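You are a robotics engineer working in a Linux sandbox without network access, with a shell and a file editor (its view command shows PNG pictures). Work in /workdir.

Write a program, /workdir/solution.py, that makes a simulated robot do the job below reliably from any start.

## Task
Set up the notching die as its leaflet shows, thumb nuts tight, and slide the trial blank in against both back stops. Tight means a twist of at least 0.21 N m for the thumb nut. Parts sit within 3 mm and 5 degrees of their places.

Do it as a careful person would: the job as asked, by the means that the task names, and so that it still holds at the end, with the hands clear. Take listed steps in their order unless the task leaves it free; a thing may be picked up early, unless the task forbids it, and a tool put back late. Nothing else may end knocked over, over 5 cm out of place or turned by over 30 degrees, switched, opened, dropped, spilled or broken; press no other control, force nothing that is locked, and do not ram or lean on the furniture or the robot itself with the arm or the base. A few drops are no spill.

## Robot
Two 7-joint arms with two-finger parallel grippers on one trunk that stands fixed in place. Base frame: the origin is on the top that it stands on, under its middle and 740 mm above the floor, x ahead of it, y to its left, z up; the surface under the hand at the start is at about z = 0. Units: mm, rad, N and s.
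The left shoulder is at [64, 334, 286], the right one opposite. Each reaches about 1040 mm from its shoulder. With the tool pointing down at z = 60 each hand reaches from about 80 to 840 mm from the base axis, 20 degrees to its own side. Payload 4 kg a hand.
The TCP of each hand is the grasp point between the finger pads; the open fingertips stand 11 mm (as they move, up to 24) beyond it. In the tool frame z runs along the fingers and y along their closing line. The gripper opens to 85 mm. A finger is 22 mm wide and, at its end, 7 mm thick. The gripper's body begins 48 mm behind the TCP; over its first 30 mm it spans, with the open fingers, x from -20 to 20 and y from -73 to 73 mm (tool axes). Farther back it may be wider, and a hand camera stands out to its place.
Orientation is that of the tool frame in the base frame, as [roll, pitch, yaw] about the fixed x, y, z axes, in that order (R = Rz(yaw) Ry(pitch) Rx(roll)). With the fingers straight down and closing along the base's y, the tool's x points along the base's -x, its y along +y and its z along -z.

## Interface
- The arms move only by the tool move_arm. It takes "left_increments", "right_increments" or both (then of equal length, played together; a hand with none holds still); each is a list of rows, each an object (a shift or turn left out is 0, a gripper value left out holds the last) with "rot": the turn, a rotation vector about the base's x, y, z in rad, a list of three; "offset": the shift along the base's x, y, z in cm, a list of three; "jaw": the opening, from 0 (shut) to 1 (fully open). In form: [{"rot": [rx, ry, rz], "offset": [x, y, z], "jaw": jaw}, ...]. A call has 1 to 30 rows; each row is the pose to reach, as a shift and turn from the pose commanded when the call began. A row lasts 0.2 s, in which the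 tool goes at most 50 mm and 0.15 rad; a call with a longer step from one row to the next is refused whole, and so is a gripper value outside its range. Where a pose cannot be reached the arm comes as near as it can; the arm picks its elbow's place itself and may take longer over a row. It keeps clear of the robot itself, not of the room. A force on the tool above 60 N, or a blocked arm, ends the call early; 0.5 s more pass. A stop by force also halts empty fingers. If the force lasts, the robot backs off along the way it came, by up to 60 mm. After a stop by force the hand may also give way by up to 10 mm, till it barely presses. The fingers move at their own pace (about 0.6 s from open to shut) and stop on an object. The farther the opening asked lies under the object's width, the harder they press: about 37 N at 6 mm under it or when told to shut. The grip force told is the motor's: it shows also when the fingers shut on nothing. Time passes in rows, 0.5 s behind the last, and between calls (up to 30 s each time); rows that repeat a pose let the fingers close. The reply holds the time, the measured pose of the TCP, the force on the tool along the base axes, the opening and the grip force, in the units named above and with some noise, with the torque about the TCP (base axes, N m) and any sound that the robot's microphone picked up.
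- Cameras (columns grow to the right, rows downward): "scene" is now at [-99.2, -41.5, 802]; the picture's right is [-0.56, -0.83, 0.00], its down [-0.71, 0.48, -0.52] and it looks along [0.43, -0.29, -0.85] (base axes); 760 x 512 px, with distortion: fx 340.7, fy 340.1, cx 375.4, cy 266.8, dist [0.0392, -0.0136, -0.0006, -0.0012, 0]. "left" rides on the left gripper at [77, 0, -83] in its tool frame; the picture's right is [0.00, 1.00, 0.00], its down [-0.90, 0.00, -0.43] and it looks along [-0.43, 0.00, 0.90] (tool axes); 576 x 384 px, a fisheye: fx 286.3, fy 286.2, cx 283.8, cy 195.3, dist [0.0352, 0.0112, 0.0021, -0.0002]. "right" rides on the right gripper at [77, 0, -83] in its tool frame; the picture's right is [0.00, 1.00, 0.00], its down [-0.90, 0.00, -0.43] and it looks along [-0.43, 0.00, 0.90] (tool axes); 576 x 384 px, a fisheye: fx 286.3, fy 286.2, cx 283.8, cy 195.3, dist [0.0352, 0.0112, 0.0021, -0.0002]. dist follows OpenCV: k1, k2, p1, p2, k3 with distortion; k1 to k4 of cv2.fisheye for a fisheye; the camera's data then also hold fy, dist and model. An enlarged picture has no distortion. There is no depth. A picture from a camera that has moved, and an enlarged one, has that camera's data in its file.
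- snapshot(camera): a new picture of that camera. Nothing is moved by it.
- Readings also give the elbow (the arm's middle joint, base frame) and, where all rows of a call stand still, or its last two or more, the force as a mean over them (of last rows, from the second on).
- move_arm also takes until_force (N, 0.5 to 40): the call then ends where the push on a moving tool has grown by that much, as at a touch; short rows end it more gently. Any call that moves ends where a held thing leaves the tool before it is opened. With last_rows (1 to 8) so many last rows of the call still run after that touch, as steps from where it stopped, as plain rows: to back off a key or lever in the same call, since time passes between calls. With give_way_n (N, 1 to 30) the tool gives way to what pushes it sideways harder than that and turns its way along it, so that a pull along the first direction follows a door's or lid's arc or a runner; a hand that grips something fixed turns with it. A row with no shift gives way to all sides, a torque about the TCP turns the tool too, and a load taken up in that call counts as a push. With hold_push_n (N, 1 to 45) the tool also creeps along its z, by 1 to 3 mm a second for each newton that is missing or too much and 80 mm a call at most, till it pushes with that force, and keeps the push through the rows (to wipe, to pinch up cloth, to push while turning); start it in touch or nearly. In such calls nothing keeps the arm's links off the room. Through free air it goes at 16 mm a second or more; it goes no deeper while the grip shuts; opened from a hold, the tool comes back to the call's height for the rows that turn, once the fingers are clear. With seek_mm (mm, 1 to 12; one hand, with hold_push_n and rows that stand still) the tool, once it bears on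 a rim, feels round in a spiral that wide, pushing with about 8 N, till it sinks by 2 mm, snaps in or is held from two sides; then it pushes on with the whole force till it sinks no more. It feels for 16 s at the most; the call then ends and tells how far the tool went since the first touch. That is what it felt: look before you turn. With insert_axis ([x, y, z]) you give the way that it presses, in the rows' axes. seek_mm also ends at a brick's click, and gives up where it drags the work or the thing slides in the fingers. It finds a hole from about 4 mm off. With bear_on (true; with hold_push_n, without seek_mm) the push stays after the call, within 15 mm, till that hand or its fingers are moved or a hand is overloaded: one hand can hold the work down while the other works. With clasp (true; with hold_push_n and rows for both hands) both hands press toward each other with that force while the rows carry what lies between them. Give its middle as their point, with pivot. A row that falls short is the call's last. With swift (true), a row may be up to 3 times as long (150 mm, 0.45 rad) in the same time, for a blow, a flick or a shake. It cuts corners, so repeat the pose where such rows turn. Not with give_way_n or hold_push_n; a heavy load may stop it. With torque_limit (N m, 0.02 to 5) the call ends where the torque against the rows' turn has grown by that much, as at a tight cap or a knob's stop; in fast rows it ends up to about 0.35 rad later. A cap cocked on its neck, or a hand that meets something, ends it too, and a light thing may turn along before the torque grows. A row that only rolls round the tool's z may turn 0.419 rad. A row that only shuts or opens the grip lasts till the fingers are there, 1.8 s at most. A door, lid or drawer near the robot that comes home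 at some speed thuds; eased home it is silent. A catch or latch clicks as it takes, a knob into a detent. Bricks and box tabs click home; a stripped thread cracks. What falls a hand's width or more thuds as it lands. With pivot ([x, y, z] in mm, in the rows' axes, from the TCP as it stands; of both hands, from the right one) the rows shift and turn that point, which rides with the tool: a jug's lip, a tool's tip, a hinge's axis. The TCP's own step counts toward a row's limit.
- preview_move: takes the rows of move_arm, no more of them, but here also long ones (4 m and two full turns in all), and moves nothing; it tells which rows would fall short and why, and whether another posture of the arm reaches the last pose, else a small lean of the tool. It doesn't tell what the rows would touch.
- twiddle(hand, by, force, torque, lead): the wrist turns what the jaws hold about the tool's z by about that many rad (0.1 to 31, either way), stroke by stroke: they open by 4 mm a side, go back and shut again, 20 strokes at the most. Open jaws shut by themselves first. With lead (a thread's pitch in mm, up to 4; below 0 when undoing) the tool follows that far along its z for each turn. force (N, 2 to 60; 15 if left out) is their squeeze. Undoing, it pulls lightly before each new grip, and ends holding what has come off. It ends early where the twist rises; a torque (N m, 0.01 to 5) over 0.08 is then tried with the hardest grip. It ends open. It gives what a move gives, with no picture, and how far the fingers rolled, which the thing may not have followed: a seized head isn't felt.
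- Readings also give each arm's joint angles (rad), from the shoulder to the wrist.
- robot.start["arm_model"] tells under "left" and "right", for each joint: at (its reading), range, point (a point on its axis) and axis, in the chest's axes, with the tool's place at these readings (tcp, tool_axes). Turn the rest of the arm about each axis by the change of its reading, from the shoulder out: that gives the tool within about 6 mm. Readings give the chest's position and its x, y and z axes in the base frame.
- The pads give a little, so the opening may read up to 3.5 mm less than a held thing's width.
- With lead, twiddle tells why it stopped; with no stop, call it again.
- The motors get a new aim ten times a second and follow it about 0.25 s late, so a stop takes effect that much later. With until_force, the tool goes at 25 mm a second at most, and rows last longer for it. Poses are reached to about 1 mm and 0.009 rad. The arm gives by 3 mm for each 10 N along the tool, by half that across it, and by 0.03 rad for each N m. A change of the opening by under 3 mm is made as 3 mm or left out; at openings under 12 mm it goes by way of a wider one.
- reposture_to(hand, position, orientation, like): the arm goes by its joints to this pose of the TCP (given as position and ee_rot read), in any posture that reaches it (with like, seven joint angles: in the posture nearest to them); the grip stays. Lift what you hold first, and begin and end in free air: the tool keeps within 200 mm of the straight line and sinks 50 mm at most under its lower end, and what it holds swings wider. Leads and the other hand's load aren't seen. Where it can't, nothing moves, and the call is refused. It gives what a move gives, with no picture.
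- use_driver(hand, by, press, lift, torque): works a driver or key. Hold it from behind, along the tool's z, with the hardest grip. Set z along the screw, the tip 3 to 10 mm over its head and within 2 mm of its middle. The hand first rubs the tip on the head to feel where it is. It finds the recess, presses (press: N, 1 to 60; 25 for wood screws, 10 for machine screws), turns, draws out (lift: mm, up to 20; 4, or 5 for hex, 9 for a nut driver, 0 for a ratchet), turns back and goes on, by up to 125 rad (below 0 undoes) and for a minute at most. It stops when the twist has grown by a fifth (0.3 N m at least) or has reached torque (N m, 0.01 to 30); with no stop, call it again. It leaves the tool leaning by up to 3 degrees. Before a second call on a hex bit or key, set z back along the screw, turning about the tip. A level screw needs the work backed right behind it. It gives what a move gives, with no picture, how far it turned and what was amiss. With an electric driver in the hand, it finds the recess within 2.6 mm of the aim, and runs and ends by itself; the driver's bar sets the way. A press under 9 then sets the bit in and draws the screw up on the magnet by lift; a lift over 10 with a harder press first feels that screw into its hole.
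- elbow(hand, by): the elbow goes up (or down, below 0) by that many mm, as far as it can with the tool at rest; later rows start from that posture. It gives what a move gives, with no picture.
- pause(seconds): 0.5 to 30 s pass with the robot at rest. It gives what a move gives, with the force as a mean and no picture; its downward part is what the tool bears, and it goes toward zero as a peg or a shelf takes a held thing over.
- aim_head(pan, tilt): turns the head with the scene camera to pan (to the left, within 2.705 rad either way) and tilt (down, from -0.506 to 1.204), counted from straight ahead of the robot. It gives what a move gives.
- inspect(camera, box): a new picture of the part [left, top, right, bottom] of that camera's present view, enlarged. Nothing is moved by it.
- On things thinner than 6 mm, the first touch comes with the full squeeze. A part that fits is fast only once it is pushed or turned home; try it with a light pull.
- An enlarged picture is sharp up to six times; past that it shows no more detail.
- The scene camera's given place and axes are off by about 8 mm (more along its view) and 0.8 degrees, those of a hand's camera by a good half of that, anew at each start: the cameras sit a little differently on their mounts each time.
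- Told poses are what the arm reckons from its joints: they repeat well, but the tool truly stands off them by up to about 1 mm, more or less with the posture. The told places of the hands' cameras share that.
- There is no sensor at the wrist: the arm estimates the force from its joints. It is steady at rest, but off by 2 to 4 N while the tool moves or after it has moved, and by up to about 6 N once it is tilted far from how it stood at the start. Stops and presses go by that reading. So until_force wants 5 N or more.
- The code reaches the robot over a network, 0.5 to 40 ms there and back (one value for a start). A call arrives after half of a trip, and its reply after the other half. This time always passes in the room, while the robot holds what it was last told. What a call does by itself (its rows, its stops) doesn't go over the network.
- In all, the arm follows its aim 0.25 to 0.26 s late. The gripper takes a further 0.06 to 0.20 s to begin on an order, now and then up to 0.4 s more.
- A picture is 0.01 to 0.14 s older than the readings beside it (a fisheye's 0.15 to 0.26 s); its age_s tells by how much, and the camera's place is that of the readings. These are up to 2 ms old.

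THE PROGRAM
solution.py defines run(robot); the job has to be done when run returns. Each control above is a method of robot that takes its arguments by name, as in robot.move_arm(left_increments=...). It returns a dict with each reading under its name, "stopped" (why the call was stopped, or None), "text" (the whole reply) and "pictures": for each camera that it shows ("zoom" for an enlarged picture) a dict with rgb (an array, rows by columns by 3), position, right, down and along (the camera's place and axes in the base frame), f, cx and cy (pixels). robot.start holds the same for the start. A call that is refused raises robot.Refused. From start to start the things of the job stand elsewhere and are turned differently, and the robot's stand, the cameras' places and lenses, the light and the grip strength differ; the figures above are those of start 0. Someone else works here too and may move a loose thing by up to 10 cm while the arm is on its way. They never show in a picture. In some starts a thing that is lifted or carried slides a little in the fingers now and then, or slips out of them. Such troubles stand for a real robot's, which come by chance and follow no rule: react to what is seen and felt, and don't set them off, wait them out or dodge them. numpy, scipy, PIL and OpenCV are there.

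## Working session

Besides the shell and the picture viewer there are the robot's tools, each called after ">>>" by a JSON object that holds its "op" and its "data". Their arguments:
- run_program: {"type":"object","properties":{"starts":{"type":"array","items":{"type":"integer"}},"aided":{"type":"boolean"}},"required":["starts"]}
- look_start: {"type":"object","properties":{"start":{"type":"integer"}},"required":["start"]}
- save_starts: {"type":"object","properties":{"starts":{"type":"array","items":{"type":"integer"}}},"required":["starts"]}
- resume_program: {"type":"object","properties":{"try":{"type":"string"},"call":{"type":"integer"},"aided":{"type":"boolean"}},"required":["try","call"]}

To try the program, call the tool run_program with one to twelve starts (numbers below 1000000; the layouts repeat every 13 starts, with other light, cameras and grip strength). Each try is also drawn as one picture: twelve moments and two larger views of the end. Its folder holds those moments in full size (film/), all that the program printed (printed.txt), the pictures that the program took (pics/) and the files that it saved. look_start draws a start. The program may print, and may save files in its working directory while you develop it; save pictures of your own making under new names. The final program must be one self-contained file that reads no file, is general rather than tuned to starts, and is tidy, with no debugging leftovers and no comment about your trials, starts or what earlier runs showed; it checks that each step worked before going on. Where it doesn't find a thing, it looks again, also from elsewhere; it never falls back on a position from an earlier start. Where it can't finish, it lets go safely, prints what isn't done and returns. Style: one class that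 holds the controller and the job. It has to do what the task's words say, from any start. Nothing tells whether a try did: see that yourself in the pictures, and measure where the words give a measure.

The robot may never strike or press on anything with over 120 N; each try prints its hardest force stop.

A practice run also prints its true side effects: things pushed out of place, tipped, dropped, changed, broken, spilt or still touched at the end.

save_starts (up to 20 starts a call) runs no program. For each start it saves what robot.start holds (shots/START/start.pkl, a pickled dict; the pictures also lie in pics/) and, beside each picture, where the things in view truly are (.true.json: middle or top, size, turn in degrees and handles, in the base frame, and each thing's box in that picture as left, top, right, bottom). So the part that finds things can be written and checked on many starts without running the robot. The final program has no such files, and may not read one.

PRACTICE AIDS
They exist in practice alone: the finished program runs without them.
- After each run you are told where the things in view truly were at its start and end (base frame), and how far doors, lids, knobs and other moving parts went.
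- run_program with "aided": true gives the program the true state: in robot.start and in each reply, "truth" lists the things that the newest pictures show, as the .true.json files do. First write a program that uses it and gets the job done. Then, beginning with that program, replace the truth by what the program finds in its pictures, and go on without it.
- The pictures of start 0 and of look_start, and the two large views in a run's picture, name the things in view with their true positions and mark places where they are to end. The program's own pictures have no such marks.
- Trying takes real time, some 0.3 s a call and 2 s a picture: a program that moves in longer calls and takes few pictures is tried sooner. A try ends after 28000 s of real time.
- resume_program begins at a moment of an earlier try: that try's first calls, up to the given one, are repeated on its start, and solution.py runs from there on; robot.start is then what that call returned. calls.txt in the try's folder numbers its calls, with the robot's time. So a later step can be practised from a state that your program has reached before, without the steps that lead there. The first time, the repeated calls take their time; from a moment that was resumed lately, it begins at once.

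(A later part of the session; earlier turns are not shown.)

```bash
cd /workdir; cat dev/p2c_job.py; sed -n 1,330p dev/p3_cls.py
```

```text
# ---------------------------------------------------------------------------- the leaflet's steps

GAUGE_TOP = PLATE_TOP + SHAPES["gauge"].size[2]
STRIPPER_TOP = GAUGE_TOP + SHAPES["stripper"].size[2]
THREAD = 7.5
STEPS = {
    "insert": [shift(x, side * (PIN_Y - 11.5), SHOE_TOP) @ turn(Z, side * np.pi / 2)
               for x in (PIN_X, -PIN_X) for side in (1, -1)],
    "stop": [shift(STOP_X, side * STOP_Y, PLATE_TOP - SHANK) for side in (1, -1)],
    "gauge": [shift(0, side * PIN_Y, PLATE_TOP) for side in (1, -1)],
    "stripper": [turn(Z, yaw) @ shift(0, PIN_Y - 10, GAUGE_TOP) for yaw in (0, np.pi)],
    "nut": [shift(0, side * PIN_Y, STRIPPER_TOP + THREAD) for side in (1, -1)],
}
ALIKE = {"insert": [0], "stripper": [0], "gauge": [0, np.pi], "nut": YAWS, "stop": YAWS}
FREE_ABOVE = {"insert": PIN_TOP, "stop": PLATE_TOP, "gauge": STUD_TOP, "stripper": STUD_TOP, "nut": STUD_TOP}
TILTS = np.radians([0, 15, -15, 28, -28, 40, -40, 50, -50])
TIP_GAP = 1.6


def grasps(kind, pose, tilts=TILTS):
    """Ways to pinch a resting thing: a cost, the tool's pose in the thing's frame, and the width."""
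    size, yaw = SHAPES[kind].size, heading(pose[:3, 0])
    low, high = pose[2, 3], pose[2, 3] + size[2]
    if kind == "stop" and pose[2, 2] < 0.7:
        low, high = pose[2, 3] - 7, pose[2, 3] + 7
        holds = [(0, moved(pose, (0, 0, 24.5)), heading(pose[:3, 2]) + flip, size[1]) for flip in (0, np.pi)]
    elif kind in ROUND:
        low += SHANK if kind == "stop" else 1.5
        holds = [(0, pose[:3, 3], angle, size[1]) for angle in YAWS]
    else:
        offsets = (0, 10, -10) if kind == "insert" else (0, 14, -14, 28, -28, 42, -42)
        holds = [(abs(x) / 20, moved(pose, (x, 0, 0)), yaw + flip, size[1]) for x in offsets for flip in (0, np.pi)]
        if kind == "insert":
            holds += [(1, pose[:3, 3], yaw + side * np.pi / 2, size[0]) for side in (1, -1)]
    found = []
    for (cost, point, angle, width), tilt in product(holds, tilts):
        facing = turn(Z, angle) @ turn(Y, tilt) @ DOWN
        pad = moved(facing, list(product(np.linspace(-11, 11, 23), [0], fingertip(width) - np.arange(38))))
        height = low + TIP_GAP - pad[:, 2].min()
        touch = pad[pad[:, 2] + height < high, :2].mean(0)
        found.append((cost + 2 * tilt ** 2, inverse(pose) @ shift(*(point[:2] - touch), height) @ facing, width))
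    return sorted(found, key=lambda grasp: grasp[0])


def cargo(kind, grip):
    """Points of a held thing in the tool's frame."""
    return moved(inverse(grip), SHAPES[kind].edges[::2, :3])


def seating(kind, seat, grip, width):
    """The tool pose that brings a held thing onto a seat, or as near as the fingertips allow."""
    tips = moved(seat @ grip, [(x, 0, fingertip(width)) for x in (-11, 11)])[:, 2].min()
    ground = 0 if seat[2, 2] < 0.7 else seat[2, 3] + SHANK * (kind == "stop")
    return shift(z=max(0, ground + 1 - tips)) @ seat @ grip


def misplaced(kind, pose, seat):
    """How far a thing is from a seat, in mm and rad, leaving out turns that change nothing."""
    length, angle = apart(pose, seat)
    return length, np.arccos(min(1, pose[:3, 2] @ seat[:3, 2])) if kind in ROUND else angle


def pressings(kind, pose):
    """Ways to set the fingertips on top of a resting thing: a cost, the tool's pose and its opening."""
    size, found = SHAPES[kind].size, []
    top = moved(pose, SHAPES[kind].bodies[-1].corners)[:, 2].max()
    middle = moved(pose, SHAPES[kind].bodies[-1].middle)
    long, frame = size[0] > 60, shift(*middle[:2], top) @ turn(Z, heading(pose[:3, 0]))
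    spots = product((0, 0.15, -0.15, 0.3, -0.3), (0, 0.25, -0.25)) if kind not in ROUND else [(0, 0)]
    for (x, y), yaw, tilt in product(spots, YAWS, TILTS[[0, 3, 4, 7, 8]] * 0.9):
        opening = 30 * int(long and abs(np.sin(yaw)) > 0.99)
        tip = shift(-11 * np.sign(tilt), 0, -fingertip(opening))
        tool = frame @ shift(x * size[0], y * size[1]) @ turn(Z, yaw) @ turn(Y, tilt) @ DOWN @ tip
        found.append((3 * abs(x) + 2 * abs(y) + abs(tilt) + 0.6 * (long and not opening), tool, opening))
    return sorted(found, key=lambda pressing: pressing[0])


# ---------------------------------------------------------------------------- the blank

STAND = shift(15, 0, -SHAPES["stand"].size[2])
HOME = shift(z=PLATE_TOP)
LEAVE_OPENING = 26
PAD = np.array(list(product((-11, -5, 0, 5, 11), [0], fingertip(1) - np.arange(0, 38, 3))))


def level(x, y, z, yaw, roll):
    """The pose of a level tool that closes upright, with its shut fingertips at a point."""
    return shift(x, y, z + 0.5) @ turn(Z, yaw) @ turn(Y, np.pi / 2) @ turn(Z, roll) @ shift(z=-fingertip(1))


def off_stand(stand, tool):
    """How far a level tool's pads are from the stand's sides."""
    return (abs(moved(inverse(stand) @ tool, PAD)[:, :2]) - SHAPES["stand"].size[:2] / 2).max(1).min()


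def ledge_tools(stand):
    """Level tool poses all round the stand, with the lower finger as near to it as is safe."""
    for yaw, aside, roll in product(np.arange(48) * np.pi / 24, range(-70, 71, 14), (np.pi / 2, -np.pi / 2)):
        tool = stand @ turn(Z, yaw) @ level(-130, aside, SHAPES["stand"].size[2], 0, roll)
        for _ in range(8):
            tool = tool @ shift(z=off_stand(stand, tool) - 6)
        if off_stand(stand, tool) < 7:
            yield tool


def pitched(stand, flat, gap):
    """A level tool pose, tipped about the stand's far corner until the gripper is a gap above the bench.

    Also gives the opening with which the lower finger then passes under the blank, or None.
    """
    corners = moved(stand, SHAPES["stand"].bodies[0].corners)
    pivot = shift(*corners[(corners @ (flat[:3, 2] + Z)).argmax()])
    for pitch in np.arange(0.08, 0.4, 0.015):
        tool = pivot @ turn(np.cross(Z, flat[:3, 2]), pitch) @ inverse(pivot) @ flat
        opening = 4 * int((tool[2, 3] - flat[2, 3]) / 2) + 10
        if opening < OPEN and moved(tool, gripper(opening).points)[:, 2].min() > gap:
            return tool, opening
    return flat, None


def pinch_cost(grip):
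    """How poor a hold on the blank's faces is: infinite if it is too shallow, or the blank is in the way."""
    share = (abs(moved(grip, PAD)[:, :2]) < SHAPES["blank"].size[:2] / 2).all(1).mean()
    if not 0.38 < share < 0.95:
        return np.inf
    points = cargo("blank", grip)
    gap = min((points @ body.planes[:, :3].T + body.planes[:, 3]).max(1).min() for body in gripper(48).bodies)
    return 2 * max(0, 0.7 - share) + np.linalg.norm(grip[:2, 3]) / 100 if gap > 6 else np.inf


def feeding(x, z):
    """The blank's pose in the die's frame, nose down a little, with its leading edge at x and z."""
    return shift(x, 0, z) @ turn(Y, 0.06) @ shift(-SHAPES["blank"].size[0] / 2)


def withdrawn(tool):
    """The pose of a nearly level tool after it has drawn back, at the same height, clear of the blank."""
    return shift(*(-52 * tool[:2, 2])) @ tool


def pushings():
    """Ways to set the sides of the shut fingers against the edge of the blank at home: a cost and the tool's pose."""
    for side, lean, yaw in product(TILTS[:5], TILTS[:7], (0, np.pi)):
        contact = shift(-SHAPES["blank"].size[0] / 2 - 11 / np.cos(lean), 0, PLATE_TOP)
        facing = turn(X, side) @ turn(Y, lean) @ turn(Z, yaw) @ DOWN
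        yield 3 * side ** 2 + lean ** 2 + (lean > 0), contact @ facing @ shift(z=15 - fingertip(0))


# ---------------------------------------------------------------------------- controller and job

AIR = 16.0
STRIDE = np.array([1, 1, 1, 1, 1, 1, 0.5])
TRIES = 10
DRAG_FORCE = 28
TWIST = 0.35
PLACES = np.array([(-200, -330), (120, -330), (120, 0), (120, 330), (-200, 330), (-200, 0)])
MOUNT_ERROR = np.array([4, 4, 7, 0.007, 0.007, 0.007])


class DieSetter:
    """Finds the die and its parts and puts them together, with whichever arm suits each step.

    A step that did not work raises RuntimeError.
    """

    def __init__(self, robot):
        self.robot, self.readings = robot, dict(robot.start)
        chest, axes = np.array(self.readings["chest position"]), np.array(self.readings["chest axes"])
        self.shoulder = {}
        for hand in HANDS:
            foot, hinge = self.readings["arm_model"][hand]["point"][:2]
            self.shoulder[hand] = chest + np.array([foot[0], foot[1], hinge[2]]) @ axes
        self.mount = {}
        self.offset = {hand: np.zeros(3) for hand in HANDS}
        self.refused = {hand: [] for hand in HANDS}
        self.active = None
        self.die = None
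        self.things = []
        self.mistakes = []
        self.last_seen = {}
        self.eyes = []
        self.load = None
        self.stand = None
        self.blank = None
        self.undone = [f"setting the {kind}s" for kind in STEPS] + ["tightening the nuts", "sliding the blank in"]
        self.mat = np.zeros(GRID.shape[:2], bool)
        self.stuff = np.zeros(GRID.shape[:2], bool)
        self.map_obstacles()

    # ------------------------------------------------------------------ readings and plain moves

    def command(self, control, **arguments):
        """Calls one of the robot's controls; returns why it was stopped, or None."""
        try:
            reply = getattr(self.robot, control)(**arguments)
        except self.robot.Refused as refusal:
            raise RuntimeError(f"{control} was refused: {refusal}") from None
        self.readings.update(reply)
        return reply["stopped"]

    def tool(self, hand):
        spin = Rotation.from_euler("xyz", self.readings[f"{hand}_ee_rot"]).as_rotvec()
        return shift(*(self.readings[f"{hand}_position"] + self.offset[hand])) @ turn(spin)

    def joints(self, hand):
        return SIGNS[hand] * self.readings[f"{hand}_joint angles"]

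    def opening(self, hand):
        return int(np.clip(round(self.readings[f"{hand}_opening"]), 0, OPEN))

    def rows(self, hand, poses, opening=None):
        start, rows = self.tool(hand), []
        for pose in poses:
            vector = difference(start, pose)
            rows.append({"offset": (vector[:3] / 10).tolist(), "rot": vector[3:].tolist()})
            if opening is not None:
                rows[-1]["jaw"] = float(opening / OPEN)
        return {f"{hand}_increments": rows}

    def follow(self, hand, poses, step=48.0, rest=0, opening=None, **options):
        """Leads the tool through poses, at most step mm a row; returns why it was stopped."""
        poses = list(poses) + [poses[-1]] * rest
        while poses:
            path = [self.tool(hand)]
            for pose in poses:
                start, vector = path[-1], difference(path[-1], pose)
                length, angle = apart(start, pose)
                count = int(max(length / step, angle / 0.14)) + 1
                path += [advanced(start, vector * k / count) for k in range(1, count + 1)]
            stopped = self.command("move_arm", **self.rows(hand, path[1:22], opening), **options)
            if stopped:
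                return stopped
            if apart(self.tool(hand), path[:22][-1])[0] > 25:
                return "the arm fell short"
            poses = path[22:]
        return None

    def move(self, hand, *poses, **options):
        """Like follow, for free air, where nothing may stop the tool.

        Rows count from the commanded pose, which lies beyond the tool's while that presses on
        something. What is left over from such a start is made up for.
        """
        stopped = self.follow(hand, poses, **options)
        if not stopped and apart(self.tool(hand), poses[-1])[0] > 2.5:
            stopped = self.follow(hand, poses[-1:], **options)
        length, angle = apart(self.tool(hand), poses[-1])
        if stopped or length > 4 or angle > 0.05:
            raise RuntimeError(f"the {hand} hand did not get through: {stopped or 'it fell short'}")

    def reposture(self, hand, joints):
        """Goes to a posture by the joints; returns False if the robot refuses to."""
        tool = forward(self.shoulder[hand], joints)[2]
        angles = Rotation.from_matrix(tool[:3, :3]).as_euler("xyz")
        try:
            stopped = self.command("reposture_to", hand=hand, position=(tool[:3, 3] - self.offset[hand]).tolist(),
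                                   orientation=angles.tolist(), like=(SIGNS[hand] * joints).tolist())
        except RuntimeError:
            return False
        if stopped:
            raise RuntimeError(f"the {hand} arm did not get through: {stopped}")
        return True

    # ------------------------------------------------------------------ keeping clear

    def map_obstacles(self):
        """Turns the bench map into distances from low clutter, bulky things and the leaflets."""
        x, middle = GRID[..., 0], 330 if self.die is None else self.die[0, 3]
        unknown = ~broad(self.mat, 26) & ~footprint(self.bodies(), 12)
        leaflets = np.logical_or.accumulate(broad(unknown & (x > middle + 110), 56), axis=0)
        bulky = broad(unknown & (x > middle - 100), 56)
        self.barriers = [(distance_to(self.stuff) - CELL / 2, 18, 0), (distance_to(bulky), 110, 0),
                         (distance_to(leaflets) - 10, 275, 0.3)]
        fall = self.mat[:-5].mean(1) - self.mat[5:].mean(1)
        self.wall = max(middle + 340, x[(fall * (x[5:, 0] > middle + 340)).argmax(), 0])

    def bodies(self, without=None):
        """The solid bodies of the die and of all known things that are not in a hand."""
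        found = [] if self.die is None else placed(SHAPES["die"].bodies, self.die)
        for thing in self.things:
            if thing is not without and not (self.load and thing is self.load.thing):
                found += placed(SHAPES[thing.kind].bodies, thing.pose)
        return found

    def surroundings(self, hand, without=None, planning=True):
        """What an arm has to keep clear of. For planning, the other arm is taken as parked."""
        other = HANDS[hand == "left"]
        joints = self.parked(other) if planning else self.joints(other)
        tool = forward(self.shoulder[other], joints)[2]
        robot = TRUNK + links(self.shoulder[other], joints)
        robot.append((moved(tool, (20, 0, -110)), moved(tool, (0, 0, -50)), 85))
        return SimpleNamespace(bodies=self.bodies(without), robot=robot)

    def room(self, hand, joints, around, opening, load=None, floor=None):
        """The least gap that a posture leaves, less a reserve for the arm and for the robot itself.

        load holds points of a carried thing in the tool frame; floor is the height to stay above.
        """
        tool = forward(self.shoulder[hand], joints)[2]
        column, upper, fore, wrist = links(self.shoulder[hand], joints)
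        local = gripper(opening).points[::1 if floor is None else 3]
        local = local if load is None else np.vstack([local, load])
        arm = np.vstack([np.linspace(start, end, 8) for start, end, _ in (fore, wrist)])
        points = np.vstack([moved(tool, local), arm])
        radii = np.r_[np.zeros(len(local)), np.full(len(arm), fore[2])]
        gaps = np.r_[np.where(local[:, 2] < -30, points[:len(local), 2] - 3, 99), arm[:, 2]]
        if floor is not None:
            gaps = np.minimum(gaps, points[:, 2] - floor)
        gaps = np.minimum(gaps, self.wall - 10 - points[:, 0])
        for distance, height, lean in self.barriers:
            beside = distance[cells(points - lean * points[:, 2:] * X)]
            gaps = np.minimum(gaps, np.maximum(beside, points[:, 2] - height))
        low, high = points.min(0), points.max(0)
        for body in around.bodies:
            if np.linalg.norm(body.middle.clip(low, high) - body.middle) < body.reach + 75:
                gaps = np.minimum(gaps, (points @ body.planes[:, :3].T + body.planes[:, 3]).max(1))
        gaps[len(local):] -= 10
        for start, end, radius in around.robot + [column]:
            gaps = np.minimum(gaps, segment_distance(points, start, end) - radius - 12)
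        own = np.r_[:len(local), len(local) + 10:len(points)]
        gaps[own] = np.minimum(gaps[own], segment_distance(points[own], *upper[:2]) - upper[2] - 12)
        return (gaps - radii).min()

    def nearest(self, hand, tool, joints):
        """The posture for a tool pose that lies nearest to a given one, or None if it is far."""
        options = postures(self.shoulder[hand], tool)
        best = min(options, key=lambda q: np.linalg.norm(q - joints), default=None)
        return best if best is not None and abs(best - joints).max() < 1.2 else None

    def route(self, hand, start, goal, around, opening, load, rounds=10):
        """Postures that lead to a goal through free air when the joints go straight between them, or None."""
        def room(joints):
            return self.room(hand, joints, around, opening, load, floor=30)

        ends = [(joints, room(joints)) for joints in (start, goal)]

        def free(joints):
            return (all(abs(joints - q).max() > 0.2 for q in self.refused[hand])
                    and room(joints) >= min(AIR, *(gap - 2 + 30 * np.linalg.norm(joints - q) for q, gap in ends)))

        def passable(a, b):
            steps = np.linspace(a, b, int(np.linalg.norm((b - a) * (30, 30, 20, 25, 12, 15, 6))) + 3)[1:-1]
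            return all(map(free, steps[np.argsort(np.arange(len(steps)) * 0.618 % 1)]))

        nodes, fresh, tried, random = [start, goal], [], {}, np.random.default_rng(0)
        for joints in (start, goal):
            lifted = joints
            for rise in (60, 140, 220, 300):
                lifted = self.nearest(hand, shift(z=rise) @ forward(self.shoulder[hand], joints)[2], lifted)
                if lifted is None:
                    break
                fresh.append(lifted)
            for lean, bend in ((0.1, 1.6), (-0.3, 1.75)):
                fresh += [np.r_[joints[0], lean, 0, bend, wrist] for wrist in
                          (joints[4:], *((0, np.pi - lean - bend, roll) for roll in (start[6], goal[6])))]
        for _ in range(rounds):
            nodes += [q for q in fresh if q is not None and (abs(q) < LIMITS - 0.07).all() and free(q)]
            lengths = np.linalg.norm((np.array(nodes)[:, None] - nodes) * (1.5, 2, 1, 1.5, 1, 1, 1), axis=2) + 0.2
            while True:
                for edge in (edge for edge, good in tried.items() if not good):
                    lengths[edge] = lengths[edge[::-1]] = 0
                previous, chain = dijkstra(lengths, indices=1, return_predecessors=True)[1], [0]
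                if previous[0] < 0:
                    break
                while chain[-1] != 1:
                    chain.append(previous[chain[-1]])
                for edge in zip(chain, chain[1:]):
                    if edge not in tried:
                        tried[edge] = passable(nodes[edge[0]], nodes[edge[1]])
                    if not tried[edge]:
                        break
                else:
                    return [nodes[k] for k in chain]
            fresh = [end + random.random() ** 2 * (random.choice(nodes) - end) + random.normal(0, 0.25, 7)
                     for end in 20 * (start, goal)]
        return None

    def travel(self, hand, goal, opening=None):
        """Takes an arm to a posture through free air, once the other arm is out of the way."""
        if self.active != hand:
            self.active = hand
            self.park(HANDS[hand == "left"])
        self.go(hand, goal, opening)

    def go(self, hand, goal, opening=None):
        """Takes an arm to a posture, by another way wherever the robot refuses one."""
        load = cargo(self.load.thing.kind, self.load.grip) if self.load and self.load.hand == hand else None
        around = self.surroundings(hand, planning=False)
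        self.refused[hand].clear()
        for stride in (1.3, 0.5, 0.5, 0.3, 0.3):
            route = self.route(hand, self.joints(hand), goal, around, self.opening(hand), load)
            if route is None:
                break
            steps = [joints for start, end in zip(route, route[1:]) for joints in
                     np.linspace(start, end, int((abs(end - start) * STRIDE).max() / stride) + 2)[1:]]
            refused = next((joints for joints in steps if not self.reposture(hand, joints)), None)
            if refused is None or abs(self.joints(hand) - goal).max() < 0.35:
                return self.move(hand, forward(self.shoulder[hand], goal)[2], rest=1, opening=opening)
            if stride < 1 and min(abs(refused - end).max() for end in (goal, self.joints(hand))) > 0.25:
                self.refused[hand].append(refused)
        raise RuntimeError(f"the {hand} arm finds no free way")

    def parked(self, hand):
        """The posture of an arm that is turned aside, high above the bench."""
        side = np.sign(self.shoulder[hand][1])
        return np.array([1.65 * side, 0.08, 0, 1.64, 0, 1.42, self.joints(hand)[6].clip(-2.5, 2.5)])

    def park(self, hand):
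        if abs(self.joints(hand) - self.parked(hand)).max() > 0.25:
            self.go(hand, self.parked(hand))

    # ------------------------------------------------------------------ looking

    def picture(self, camera, box):
        self.command("inspect", camera=camera, box=[int(edge) for edge in box])
        view = make_view(self.readings["pictures"]["zoom"], self.mount.get(camera, np.eye(4)))
        robot = TRUNK[:3] + [link for hand in HANDS for link in links(self.shoulder[hand], self.joints(hand))
                             [:2 if hand == camera else 4]]
        view.screens = [rod(start, end, radius + 8) for start, end, radius in robot]
        for hand in HANDS:
            if hand == camera:
                tool = view.told @ inverse(CAMERA)
                self.offset[hand] = tool[:3, 3] - self.readings[f"{hand}_position"]
            view.screens += placed(gripper(self.opening(hand)).bodies, self.tool(hand))
        return view

    def look(self, hand, point, half):
        """An enlarged picture from a hand's camera of what lies within half mm of a point."""
        lens = self.robot.start["pictures"][hand]
        size = np.array(lens["rgb"].shape[1::-1])
        local = moved(inverse(self.tool(hand) @ CAMERA @ self.mount.get(hand, np.eye(4))), point)
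        aside = np.hypot(*local[:2]) + 1e-6
        centre = (lens["cx"], lens["cy"]) + lens["f"] * np.arctan2(aside, local[2]) * local[:2] / aside
        reach = min(lens["f"] * np.arctan(half / np.linalg.norm(local)), size[1] / 2)
        centre = centre.clip(reach, size - reach)
        return self.picture(hand, np.r_[centre - reach, centre + reach])

    def look_from_afar(self, hands, point, distance, half, earlier=()):
        """Takes a hand to where it has a clear view of a point, unlike the earlier views, and looks."""
        options = []
        for hand, yaw, tilt in product(hands, YAWS, (0, 0.3, -0.3, 0.6)):
            upright = turn(Z, yaw) @ turn(Y, tilt) @ DOWN
            sight = moved(upright @ CAMERA @ turn(X, 0.2), (0, 0, distance))
            tool = shift(*(point - sight)) @ upright
            for joints in postures(self.shoulder[hand], tool, [0])[:1]:
                alike = [apart(eye, tool @ CAMERA) for eye in earlier]
                cost = (0.3 * np.linalg.norm(joints - self.joints(hand)) + strain(joints) + abs(tilt)
                        + 2 * (hand != self.active)
                        + sum(4 * np.exp(-(length / 400) ** 2 - (angle / 1.1) ** 2) for length, angle in alike))
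                options.append((cost, hand, joints, moved(tool, CAMERA[:3, 3])))
        ring = point + np.c_[circle(0, 0, half / 2, 8), np.zeros(8)]
        robot = [rod(start, end, radius) for hand in HANDS for start, end, radius in
                 links(self.shoulder[hand], self.joints(hand))[:1]] + [rod(*part) for part in TRUNK[:3]]
        options.sort(key=lambda option: option[0] + 3 * hidden(ring, option[3], robot, 0).mean())
        for _, hand, joints, _ in options:
            if self.room(hand, joints, self.surroundings(hand), int(OPEN), floor=30) > AIR:
                self.travel(hand, joints, OPEN)
                return self.look(hand, point, half)
        raise RuntimeError("no hand can get a view of the place")

    def find_die(self):
        """Finds the die with the head's camera and makes sure of it with a hand's."""
        height, width = self.robot.start["pictures"]["scene"]["rgb"].shape[:2]
        for pan in (None, 0.0, -0.8, 0.8):
            if pan is not None:
                for hand in HANDS:
                    self.park(hand)
                self.command("aim_head", pan=pan, tilt=1.0)
                self.command("pause", seconds=0.5)
            view = self.picture("scene", (0, 0, width, height))
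            shown = ~silhouette(view, view.screens, 0)
            for pose in patches(view, "die", colours(view, shown), shown, 0.28)[:2]:
                hand = min(HANDS, key=lambda hand: np.linalg.norm(self.shoulder[hand] - pose[:3, 3]))
                if self.calibrate(hand, pose):
                    return True
        raise RuntimeError("the die was not found")
```

```bash
cd /workdir; sed -n 331,813p dev/p3_cls.py
```

```text
    def calibrate(self, hand, rough):
        """Measures the die and how a hand's camera is mounted, from three sides."""
        earlier, views, poses = [], [], []
        for side in (0, 1, -1, 0, 1, -1):
            distance, half = (310, 240) if side else (420, 330)
            view = self.look_from_afar([hand], moved(rough, (0, 95 * side, SHOE_TOP)), distance, half, earlier)
            earlier.append(view.eye)
            shown = ~silhouette(view, view.screens, 4)
            found = patches(view, "die", colours(view, shown), shown, 0.45)
            if not found and not views:
                return False
            if found:
                pose, share = align([view], "die", found[0], (5, 5, 3, 0.01, 0.01, 0.04))
                rough = pose if share > 0.7 or not views else rough
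                if share > 0.7:
                    views.append(view)
                    poses.append(pose)
            if len(views) == 3:
                break
        if len(views) < 3:
            return False
        points = SHAPES["die"].edges[::5, :3]

        def misfit(values):
            mount, die = nudge(values[:6]), shift(*values[6:8]) @ turn(Z, values[8])
            errors = [project(view, moved(view.eye @ inverse(view.told @ mount) @ die, points))
                      - project(view, moved(pose, points)) for view, pose in zip(views, poses)]
            kept = (values[6:] - first[6:]) * (30, 30, 9000) * (self.die is not None)
            return np.r_[np.ravel(errors) * 3 / np.sqrt(len(points)), values[:6] / MOUNT_ERROR, kept]

        known = rough if self.die is None else self.die
        first = np.r_[np.zeros(6), known[:2, 3], heading(known[:3, 0])]
        fit = least_squares(misfit, first, x_scale="jac")
        self.mount[hand] = nudge(fit.x[:6])
        self.die = shift(*fit.x[6:8]) @ turn(Z, fit.x[8])
        self.last_fit = fit
        for view in views:
            view.eye = view.told @ self.mount[hand]
            self.take_in(view)
        return True

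    def take_in(self, view):
        """Brings the list of loose things and the bench map up to date with a picture."""
        fixed = placed(SHAPES["die"].bodies, self.die)
        for thing in self.things:
            if not thing.loose:
                fixed += placed(SHAPES[thing.kind].bodies, thing.pose)
        shown = ~silhouette(view, view.screens, 4) & ~silhouette(view, fixed, 2)
        if shown.mean() < 0.05:
            return
        layers = colours(view, shown)
        seen = overhead(view, shown, 0) > 0.99
        green = seen & (overhead(view, layers["mat"], 0) > 0.5)
        mat = broad(green, 10)
        for thing in [thing for thing in self.things if thing.loose]:
            form = SHAPES[thing.kind]
            if mat[cells(moved(thing.pose, 0.4 * form.middle + 0.6 * form.edges[:, :3]))].mean() > 0.85:
                self.forget(thing)
        for kind, pose, match in sightings(view, layers, shown, fixed):
            self.note(kind, pose, match, apart(view.eye, pose)[0])
        explained = overhead(view, silhouette(view, self.bodies(), 5), 0) > 0
        self.mat |= mat
        self.stuff |= broad(seen & ~green & ~explained, 6)
        self.stuff &= ~self.mat & ~footprint(self.bodies(), 4)
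        self.map_obstacles()

    def knows(self, thing):
        return any(thing is other for other in self.things)

    def forget(self, thing):
        self.things = [other for other in self.things if other is not thing]
        self.last_seen[thing.kind] = thing.pose[:2, 3]

    def note(self, kind, pose, match, distance):
        """Lists a sighted thing, unless something at its place was seen better before."""
        doubt = distance / match ** 2
        if abs(pose[1, 3] - self.die[1, 3]) > 620:
            return
        rivals = [thing for thing in self.things if thing.loose and overlap(thing.kind, thing.pose, kind, pose)]
        if any(overlap(*mistake, kind, pose) for mistake in self.mistakes if distance > 300):
            return
        for thing in rivals:
            unmoved = np.linalg.norm(centre(thing.kind, thing.pose) - centre(kind, pose)) < 12
            if thing.doubt < doubt and (unmoved or thing.kind != kind):
                return
        same = next((thing for thing in rivals if thing.kind == kind), None)
        for thing in rivals:
            if thing is not same:
                self.forget(thing)
        if same is None:
            self.things.append(SimpleNamespace(kind=kind, pose=pose, doubt=doubt, match=match, loose=True, failed=[]))
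            return
        reversed_ = kind in ("gauge", "blank") and pose[:3, 0] @ same.pose[:3, 0] < 0
        same.pose, same.doubt, same.match = pose @ turn(Z, np.pi * reversed_), doubt, match

    def survey(self, places, distance, until=None):
        """Looks at places on the bench from new sides, stopping once a kind of thing is seen."""
        for x, y in places:
            view = self.look_from_afar(list(self.mount), np.array([x, y, 0]), distance, 300, () if until is None else self.eyes)
            self.eyes.append(view.eye)
            self.take_in(view)
            if self.loose(until):
                return

    def loose(self, kind):
        """The loose things of a kind, the surest first."""
        return sorted((thing for thing in self.things if thing.loose and thing.kind == kind),
                      key=lambda thing: -thing.match)

    def find(self, kind):
        """The loose things of a kind; if none is known, looks round its last place and then all over."""
        if not self.loose(kind) and kind in self.last_seen:
            self.survey(3 * [self.last_seen.pop(kind)], 340, kind)
        for places, distance in ((PLACES, 400), (0.6 * PLACES, 330), (1.4 * PLACES, 400)):
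            if not self.loose(kind):
                self.survey(self.die[:2, 3] + places, distance, kind)
        if not self.loose(kind):
            self.mistakes.clear()
            raise RuntimeError(f"no {kind} was found")
        return self.loose(kind)

    def free_bench(self, thing):
        """The distance of each cell of the bench map from all that is neither bare mat nor that thing."""
        own = footprint(placed(SHAPES[thing.kind].bodies, thing.pose), 14) & ~self.stuff
        gaps = ~broad(~(self.mat | own), 8)
        return distance_to(~gaps | self.stuff | footprint(self.bodies(thing), 0))

    def free_spots(self, thing):
        """Poses in which a thing could rest on the bench near where it is, with room all round."""
        room = self.free_bench(thing) > SHAPES[thing.kind].size.max() / 2 + 35
        room &= (GRID[..., 0] > 230) & (abs(GRID[..., 1] - self.die[1, 3]) < 420)
        away, spots = np.linalg.norm(GRID - thing.pose[:2, 3], axis=2), []
        lying = thing.kind == "stop" and (thing.pose[2, 2] < 0.7 or self.load is not None)
        while room.any() and len(spots) < 12:
            spot = GRID[room][away[room].argmin()]
            spots += [shift(*spot) @ turn(Z, yaw) @ (LYING if lying else np.eye(4)) for yaw in YAWS[::3]]
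            room &= np.linalg.norm(GRID - spot, axis=2) > 90
        return spots

    # ------------------------------------------------------------------ planning

    def way(self, hand, stations, around):
        """Cost and first posture of a short way through stations (tool pose, opening, load), or None."""
        for joints in postures(self.shoulder[hand], stations[-1][0])[:3]:
            least, effort = np.inf, strain(joints)
            for tool, opening, load in reversed(stations):
                joints = self.nearest(hand, tool, joints)
                least = -1 if joints is None else min(least, self.room(hand, joints, around, opening, load))
                if least < 0.8:
                    break
            else:
                return SimpleNamespace(cost=(effort + strain(joints)) / 3 + 2 * max(0, 1 - least / 9), joints=joints)
        return None

    def plan_put(self, hand, kind, grip, width, seats, around):
        """The best way to set a held thing on one of the seats, or None."""
        best = None
        for (index, seat), yaw in product(enumerate(seats), ALIKE[kind]):
            seat = seat @ turn(Z, yaw)
            tool = seating(kind, seat, grip, width)
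            if tool[2, 3] - (seat @ grip)[2, 3] > (7 if kind == "stop" else 1.5) or tool[2, 2] > -0.5:
                continue
            rise = FREE_ABOVE[kind] + 6 - seat[2, 3] if seat[2, 3] > 20 else 20
            opening = int(width + 8)
            stations = [(shift(z=rise + 45) @ tool, opening, cargo(kind, grip)),
                        (shift(z=rise) @ tool, opening, None), (shift(z=rise / 2) @ tool, opening, None),
                        (tool, opening, None)]
            way = self.way(hand, stations, around)
            if way:
                way.cost += np.arccos(-tool[2, 2].clip(-1, 1)) ** 2 + 0.1 * abs(way.joints[6])
                if best is None or way.cost < best.cost:
                    best = SimpleNamespace(**vars(way), index=index, seat=seat, rise=rise)
        return best

    def plan_pick(self, thing, seats, hands=HANDS):
        """The best way to take a thing so that it can be set on one of the seats, or None."""
        best, kind = None, thing.kind
        rise = 20 if thing.pose[2, 3] < 20 else max(20, STUD_TOP + 6 - thing.pose[2, 3])
        around = {hand: self.surroundings(hand, thing) for hand in hands}
        puts = {}
        for (cost, grip, width), hand in product(grasps(kind, thing.pose), hands):
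            tool = thing.pose @ grip
            cost += 1.2 * (hand != self.active) + 1.2 * (hand not in self.mount)
            cost += 3 * sum(sum(np.divide(apart(tool, failed), (15, 0.3))) < 1 for failed in thing.failed)
            if best and cost >= best.cost:
                continue
            lifted = shift(z=rise) @ tool
            hover, load = lifted @ shift(z=-85), cargo(kind, grip)
            ways = []
            for extra, opening in ((0, int(width + 18)), (0.7, int(width + 8))):
                stations = [(hover, opening, load), (lifted @ shift(z=-40), opening, load),
                            (lifted @ shift(z=-15), opening, load), (lifted, opening, load),
                            (tool, opening, None)]
                way = self.way(hand, stations, around[hand])
                if way:
                    ways.append((cost + extra + way.cost, opening, way.joints))
            if not ways:
                continue
            cost, opening, joints = min(ways, key=lambda way: way[0])
            if best and cost >= best.cost:
                continue
            key = hand, *(grip[2].round(2) if kind in ROUND else grip.round(2).flat)
            if key not in puts:
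                puts[key] = self.plan_put(hand, kind, grip, width, seats, around[hand])
            if puts[key]:
                cost += puts[key].cost + 0.08 * abs(joints - self.joints(hand)).max()
                if best is None or cost < best.cost:
                    best = SimpleNamespace(cost=cost, thing=thing, hand=hand, joints=joints, grip=grip,
                                           width=width, opening=opening, rise=rise)
        return best

    # ------------------------------------------------------------------ taking and setting down

    def set_jaws(self, hand, opening):
        self.follow(hand, [self.tool(hand)], opening=opening)

    def holding(self):
        hand, width = self.load.hand, self.load.width
        opening, force = self.readings[f"{hand}_opening"], self.readings[f"{hand}_grasp_force"]
        return max(0.35, width - 4.5) < opening < width + 2.5 and force > 10

    def pick(self, plan):
        """Takes a thing as planned. Returns False, with nothing touched, if it lies otherwise."""
        thing, hand, kind = plan.thing, plan.hand, plan.thing.kind
        if hand not in self.mount:
            self.mount[hand] = np.eye(4)
            self.calibrate(hand, self.die)
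            return False
        self.travel(hand, plan.joints, plan.opening)
        planned, half = thing.pose, SHAPES[kind].size.max() / 2
        views = [self.look(hand, centre(kind, thing.pose), half + 85)]
        self.take_in(views[0])
        if not self.knows(thing):
            return False
        upright = kind in ROUND and thing.pose[2, 2] > 0.7
        spread = (2, 2, 2.5 if kind == "stop" else 0.5, 0, 0, 0 if upright else 3 / half)
        for near in (False, True):
            if near:
                self.move(hand, shift(z=plan.rise) @ thing.pose @ plan.grip @ shift(z=-20), rest=2)
                views.append(self.look(hand, centre(kind, thing.pose), half + 20))
            pose, share = align(views, kind, thing.pose, spread, self.bodies(thing))
            if share < 0.55:
                self.move(hand, forward(self.shoulder[hand], plan.joints)[2])
                self.mistakes.append((kind, thing.pose))
                self.forget(thing)
                return False
            thing.pose = pose
            length, angle = misplaced(kind, pose, planned)
            if not near and (length > 3 or angle > 0.06):
                return False
        tool, hover = thing.pose @ plan.grip, forward(self.shoulder[hand], plan.joints)[2]
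        lifted = shift(z=plan.rise) @ tool
        thing.failed.append(tool)
        self.move(hand, lifted)
        stopped = self.follow(hand, [tool], step=3.5, rest=1, until_force=9)
        self.load = SimpleNamespace(thing=thing, hand=hand, width=plan.width, grip=plan.grip)
        if not stopped or apart(self.tool(hand), tool)[0] < 1.5:
            self.set_jaws(hand, 0)
        if not self.holding():
            self.load = None
            self.set_jaws(hand, plan.opening)
            self.move(hand, lifted, hover)
            raise RuntimeError(f"the {kind} was not gripped")
        self.load.grip = inverse(thing.pose) @ self.tool(hand)
        stopped = self.follow(hand, [lifted], step=5, until_force=25)
        if stopped and self.holding():
            self.follow(hand, [tool], step=5, until_force=12)
            self.let_go(plan.rise + 40)
            raise RuntimeError(f"the {kind} is caught under something")
        self.mat |= footprint(placed(SHAPES[kind].bodies, thing.pose), 0) & ~self.stuff
        self.move(hand, hover, step=25)
        return True

    def set_aside(self, spots):
        """Sets the load down on the bench, at one of some spots."""
        load, hand = self.load, self.load.hand
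        plan = self.plan_put(hand, load.thing.kind, load.grip, load.width, spots, self.surroundings(hand))
        if plan is None:
            raise RuntimeError(f"there is no place to set the {load.thing.kind} down")
        self.travel(hand, plan.joints)
        tool = seating(load.thing.kind, plan.seat, load.grip, load.width)
        self.move(hand, shift(z=plan.rise) @ tool, step=20)
        self.follow(hand, [shift(z=-1) @ tool], step=3, rest=1, until_force=8)
        self.let_go(60)

    def slides(self, thing):
        """Paths of one or two legs on which a thing can slide over free bench, the shortest first."""
        edge = moved(thing.pose, SHAPES[thing.kind].edges[:, :3])
        blocked = (self.free_bench(thing) < 5) & ~footprint(placed(SHAPES[thing.kind].bodies, thing.pose), 4)

        def reach(start, direction, lengths):
            steps = np.arange(0, lengths[-1] + 5, 4.0)
            hits = blocked[cells(edge + start + steps[:, None, None] * direction)].any(0)
            return [start + length * direction for length in lengths if not hits[steps < length + 4].any()]

        directions = np.c_[circle(0, 0, 1, 24), np.zeros(24)]
        corners = [end for direction in directions[::2] for end in reach(0, direction, (22, 44))]
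        paths = [[end] for direction in directions for end in reach(0, direction, (12, 22, 34, 50, 75, 110, 160, 220))]
        paths += [[corner, end] for corner, direction in product(corners, directions)
                  for end in reach(corner, direction, (60, 110, 170, 230))]
        return sorted(((np.linalg.norm(np.diff([0 * X] + path, axis=0), axis=1).sum() / 90 + 0.3 * len(path), path)
                       for path in paths), key=lambda slide: slide[0])

    def plan_drag(self, thing):
        """The best way to slide a thing, with the fingertips on its top, to where it can be pinched."""
        kind, around, presses, best = thing.kind, {hand: self.surroundings(hand, thing) for hand in HANDS}, [], None
        for (cost, tool, opening), hand in product(pressings(kind, thing.pose), HANDS):
            stations = [(shift(z=20) @ tool @ shift(z=-80), opening, None), (shift(z=12) @ tool, opening, None),
                        (tool, opening, None)]
            way = len(presses) < 40 and self.way(hand, stations, around[hand])
            if way:
                presses.append((cost + way.cost + 1.2 * (hand not in self.mount), hand, stations, way.joints))
        presses = sorted(presses, key=lambda press: press[0])[:12]
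        pinching = {}
        for cost, path in self.slides(thing) if presses else ():
            if best and cost + presses[0][0] > best.cost:
                break
            goal = tuple((path[-1] / 6).round())
            if goal not in pinching:
                pinching[goal] = self.pinching_cost(kind, shift(*path[-1]) @ thing.pose, around)
            for effort, hand, stations, joints in presses:
                total = cost + effort + pinching[goal]
                if total >= (best.cost if best else np.inf):
                    break
                (hover, opening, _), _, (tool, _, _) = stations
                points = [point for a, b in zip([0 * X] + path, path) for point in np.linspace(a, b, 6)[1:]]
                along = [(shift(*point) @ tool, opening, None) for point in points]
                if self.way(hand, stations + along + [(shift(*path[-1]) @ hover, opening, None)], around[hand]):
                    best = SimpleNamespace(cost=total, hand=hand, joints=joints, tool=tool, opening=opening, path=path)
        return best

    def pinching_cost(self, kind, pose, around):
        """How hard it would be to take a thing if it lay in some pose."""
        for tilt, hand in product(TILTS[[0, 3, 4]], sorted(HANDS, key=lambda hand: hand not in self.mount)):
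            for cost, grip, width in grasps(kind, pose, [tilt])[:2]:
                way = self.way(hand, [(shift(z=rise) @ pose @ grip, int(width + 18), cargo(kind, grip) if rise else None)
                                      for rise in (100, 20, 0)], around[hand])
                if way:
                    return 2 * cost + 1.5 * way.cost + 1.2 * (hand not in self.mount)
        return np.inf

    def drag(self, thing, plan):
        hand, planned = plan.hand, thing.pose
        self.travel(hand, plan.joints, plan.opening)
        hover = self.tool(hand)
        self.take_in(self.look(hand, centre(thing.kind, planned), 160))
        if not self.knows(thing) or misplaced(thing.kind, thing.pose, planned)[0] > 6:
            return
        self.move(hand, shift(z=12) @ plan.tool, step=20)
        stopped = self.follow(hand, [shift(z=-6) @ plan.tool], step=3, until_force=6)
        start = self.tool(hand)
        if stopped:
            self.follow(hand, 6 * [start] + [shift(*point) @ start for point in plan.path], rest=1,
                        step=3 + np.linalg.norm(plan.path[-1]) / 50, hold_push_n=DRAG_FORCE, insert_axis=[0, 0, -1])
        slid = shift(*(self.tool(hand) - start)[:2, 3])
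        self.follow(hand, [shift(z=15) @ self.tool(hand)], step=5)
        thing.pose, thing.doubt = slid @ planned, np.inf
        self.move(hand, slid @ hover, step=20, rest=2)
        self.take_in(self.look(hand, centre(thing.kind, thing.pose), 160))

    def bring_out(self, thing):
        """Looks closer at a thing that cannot be taken for its seat and, if that is all, moves it."""
        if thing.doubt > 330:
            self.survey(2 * [thing.pose[:2, 3]], 260, "")
            thing.doubt = min(thing.doubt, 330)
            return
        spots = self.free_spots(thing)
        plan = self.plan_pick(thing, spots)
        if plan:
            return self.pick(plan) and self.set_aside(spots)
        plan = (thing.kind != "stop" or thing.pose[2, 2] < 0.7) and self.plan_drag(thing)
        if plan:
            return self.drag(thing, plan)
        self.mistakes.append((thing.kind, thing.pose))
        self.forget(thing)
        raise RuntimeError(f"the {thing.kind} cannot be reached")

    def let_go(self, rise):
        """Opens the fingers, notes where that leaves the load, and lifts the hand away."""
        load, self.load = self.load, None
        load.thing.pose, load.thing.doubt = self.tool(load.hand) @ inverse(load.grip), np.inf
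        self.set_jaws(load.hand, min(load.width + 9, OPEN))
        self.move(load.hand, shift(z=rise) @ self.tool(load.hand), step=15, rest=2)

    def see_load(self, view):
        """Measures how the load sits between the fingers."""
        load = self.load
        tool = self.tool(load.hand)
        pads = tool @ shift(z=fingertip(load.width) - 6)
        for scale in (1, 4):
            spread = (1.5 * scale, 0.5, 1.5 * scale, 0.008, 0.03 * scale, 0.008)
            pose, share = align([view], load.thing.kind, tool @ inverse(load.grip), spread, frame=pads)
            if share > 0.55:
                load.grip = inverse(pose) @ tool
                return pose
        raise RuntimeError(f"the {load.thing.kind} is not seen in the fingers")

    def see_die(self, view, screens=()):
        """The die's pose as one picture has it, so that the camera's errors cancel out."""
        screens = self.bodies()[len(SHAPES["die"].bodies):] + list(screens)
        die, share = align([view], "die", self.die, (1, 1, 1, 0, 0, 0.004), screens)
        return die if share > 0.6 else self.die

    def line_up(self, seat, heights):
        """Holds the load over a seat on the die, measuring both in one picture; returns the seat as seen."""
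        load, kind = self.load, self.load.thing.kind
        local = inverse(self.die) @ seat
        for number, rise in enumerate(heights + 3 * heights[-1:]):
            self.move(load.hand, shift(z=rise) @ seat @ load.grip, step=20, rest=2)
            view = self.look(load.hand, moved(seat, (0, 0, rise - 10)), max(SHAPES[kind].size[0] / 2 + 25, 75))
            held = self.see_load(view)
            seat = self.see_die(view, placed(SHAPES[kind].bodies, held)) @ local
            length, angle = misplaced(kind, held, shift(0, 0, held[2, 3] - seat[2, 3]) @ seat)
            if number >= len(heights) - 1 and length < 0.6 and angle < 0.02:
                break
        return seat

    def put(self, seats):
        """Sets the load on one of the seats and checks it there; returns that seat's number."""
        load, kind, hand = self.load, self.load.thing.kind, self.load.hand
        plan = self.plan_put(hand, kind, load.grip, load.width, seats, self.surroundings(hand))
        if plan is None:
            raise RuntimeError(f"the {kind} cannot be set down as it is held")
        self.travel(hand, plan.joints)
        heights = [plan.rise + 35, plan.rise]
        for attempt in range(3):
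            seat = self.line_up(plan.seat, heights[attempt > 0:])
            tool = seating(kind, seat, load.grip, load.width)
            self.follow(hand, [shift(z=-0.8) @ tool], step=2.5, rest=1, until_force=10 + 3 * attempt)
            if attempt and self.tool(hand)[2, 3] > tool[2, 3] + 2.5:
                self.follow(hand, [self.tool(hand)], rest=2, hold_push_n=12, seek_mm=3, insert_axis=[0, 0, -1])
            if self.holding() and self.tool(hand)[2, 3] < tool[2, 3] + 2.5:
                break
            self.move(hand, shift(z=tool[2, 3] + plan.rise - self.tool(hand)[2, 3]) @ self.tool(hand), step=6)
        else:
            raise RuntimeError(f"the {kind} does not go onto its seat")
        self.let_go(plan.rise + 25)
        self.check_seat(load.thing, hand, plan.seat)
        return plan.index

    def check_seat(self, thing, hand, seat):
        """Makes sure from a picture that a thing sits on its seat."""
        kind, half = thing.kind, SHAPES[thing.kind].size.max() / 2
        view = self.look(hand, centre(kind, seat), max(half + 30, 75))
        die = self.see_die(view)
        spread = (1, 1, 1.5, 0.015, 0.015, 0 if kind in ROUND else 1.5 / half)
        pose, share = align([view], kind, die @ inverse(self.die) @ seat, spread, self.bodies(thing))
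        thing.pose = self.die @ inverse(die) @ pose
        length, angle = misplaced(kind, thing.pose, seat)
        if share < 0.5 or length > 2.5 or angle > 0.05:
            raise RuntimeError(f"the {kind} does not sit on its seat")
        thing.loose = False

    def tighten(self, nut):
        """Turns a thumb nut down until its twist rises, and checks that it has come down."""
        hand, width = self.active, SHAPES["nut"].size[1]
        around = self.surroundings(hand, nut)
        for _ in range(3):
            spot = shift(*nut.pose[:2, 3], max(nut.pose[2, 3], STRIPPER_TOP + 3) + 3 + fingertip(width))
            tool = spot @ turn(Z, heading(spot[:3, 3] - self.shoulder[hand])) @ DOWN
            way = self.way(hand, [(shift(z=60) @ tool, 44, None), (tool, 44, None)], around)
            if way is None:
                raise RuntimeError("the nut cannot be reached from above")
            self.travel(hand, way.joints, 44)
            nut.pose = align([self.look(hand, centre("nut", nut.pose), 50)], "nut", nut.pose,
                             (1, 1, 0.5, 0, 0, 0), around.bodies)[0]
            tool[:2, 3] = nut.pose[:2, 3]
            self.move(hand, shift(z=25) @ tool)
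            self.follow(hand, [tool], step=4, until_force=10)
            tight = False
            for _ in range(6):
                stopped = self.command("twiddle", hand=hand, by=31, force=15, torque=TWIST, lead=1.25)
                tight = "twist" in (stopped or "")
                if stopped:
                    break
            self.move(hand, shift(z=60) @ self.tool(hand), step=15, rest=2)
            view = self.look(hand, centre("nut", nut.pose), 50)
            down = shift(*nut.pose[:2, 3], STRIPPER_TOP + 2)
            nut.pose, share = align([view], "nut", down, (0.4, 0.4, 3, 0, 0, 0), around.bodies)
            if tight and share > 0.5 and nut.pose[2, 3] < STRIPPER_TOP + 3.5:
                return True
        raise RuntimeError("the nut does not come tight")
```

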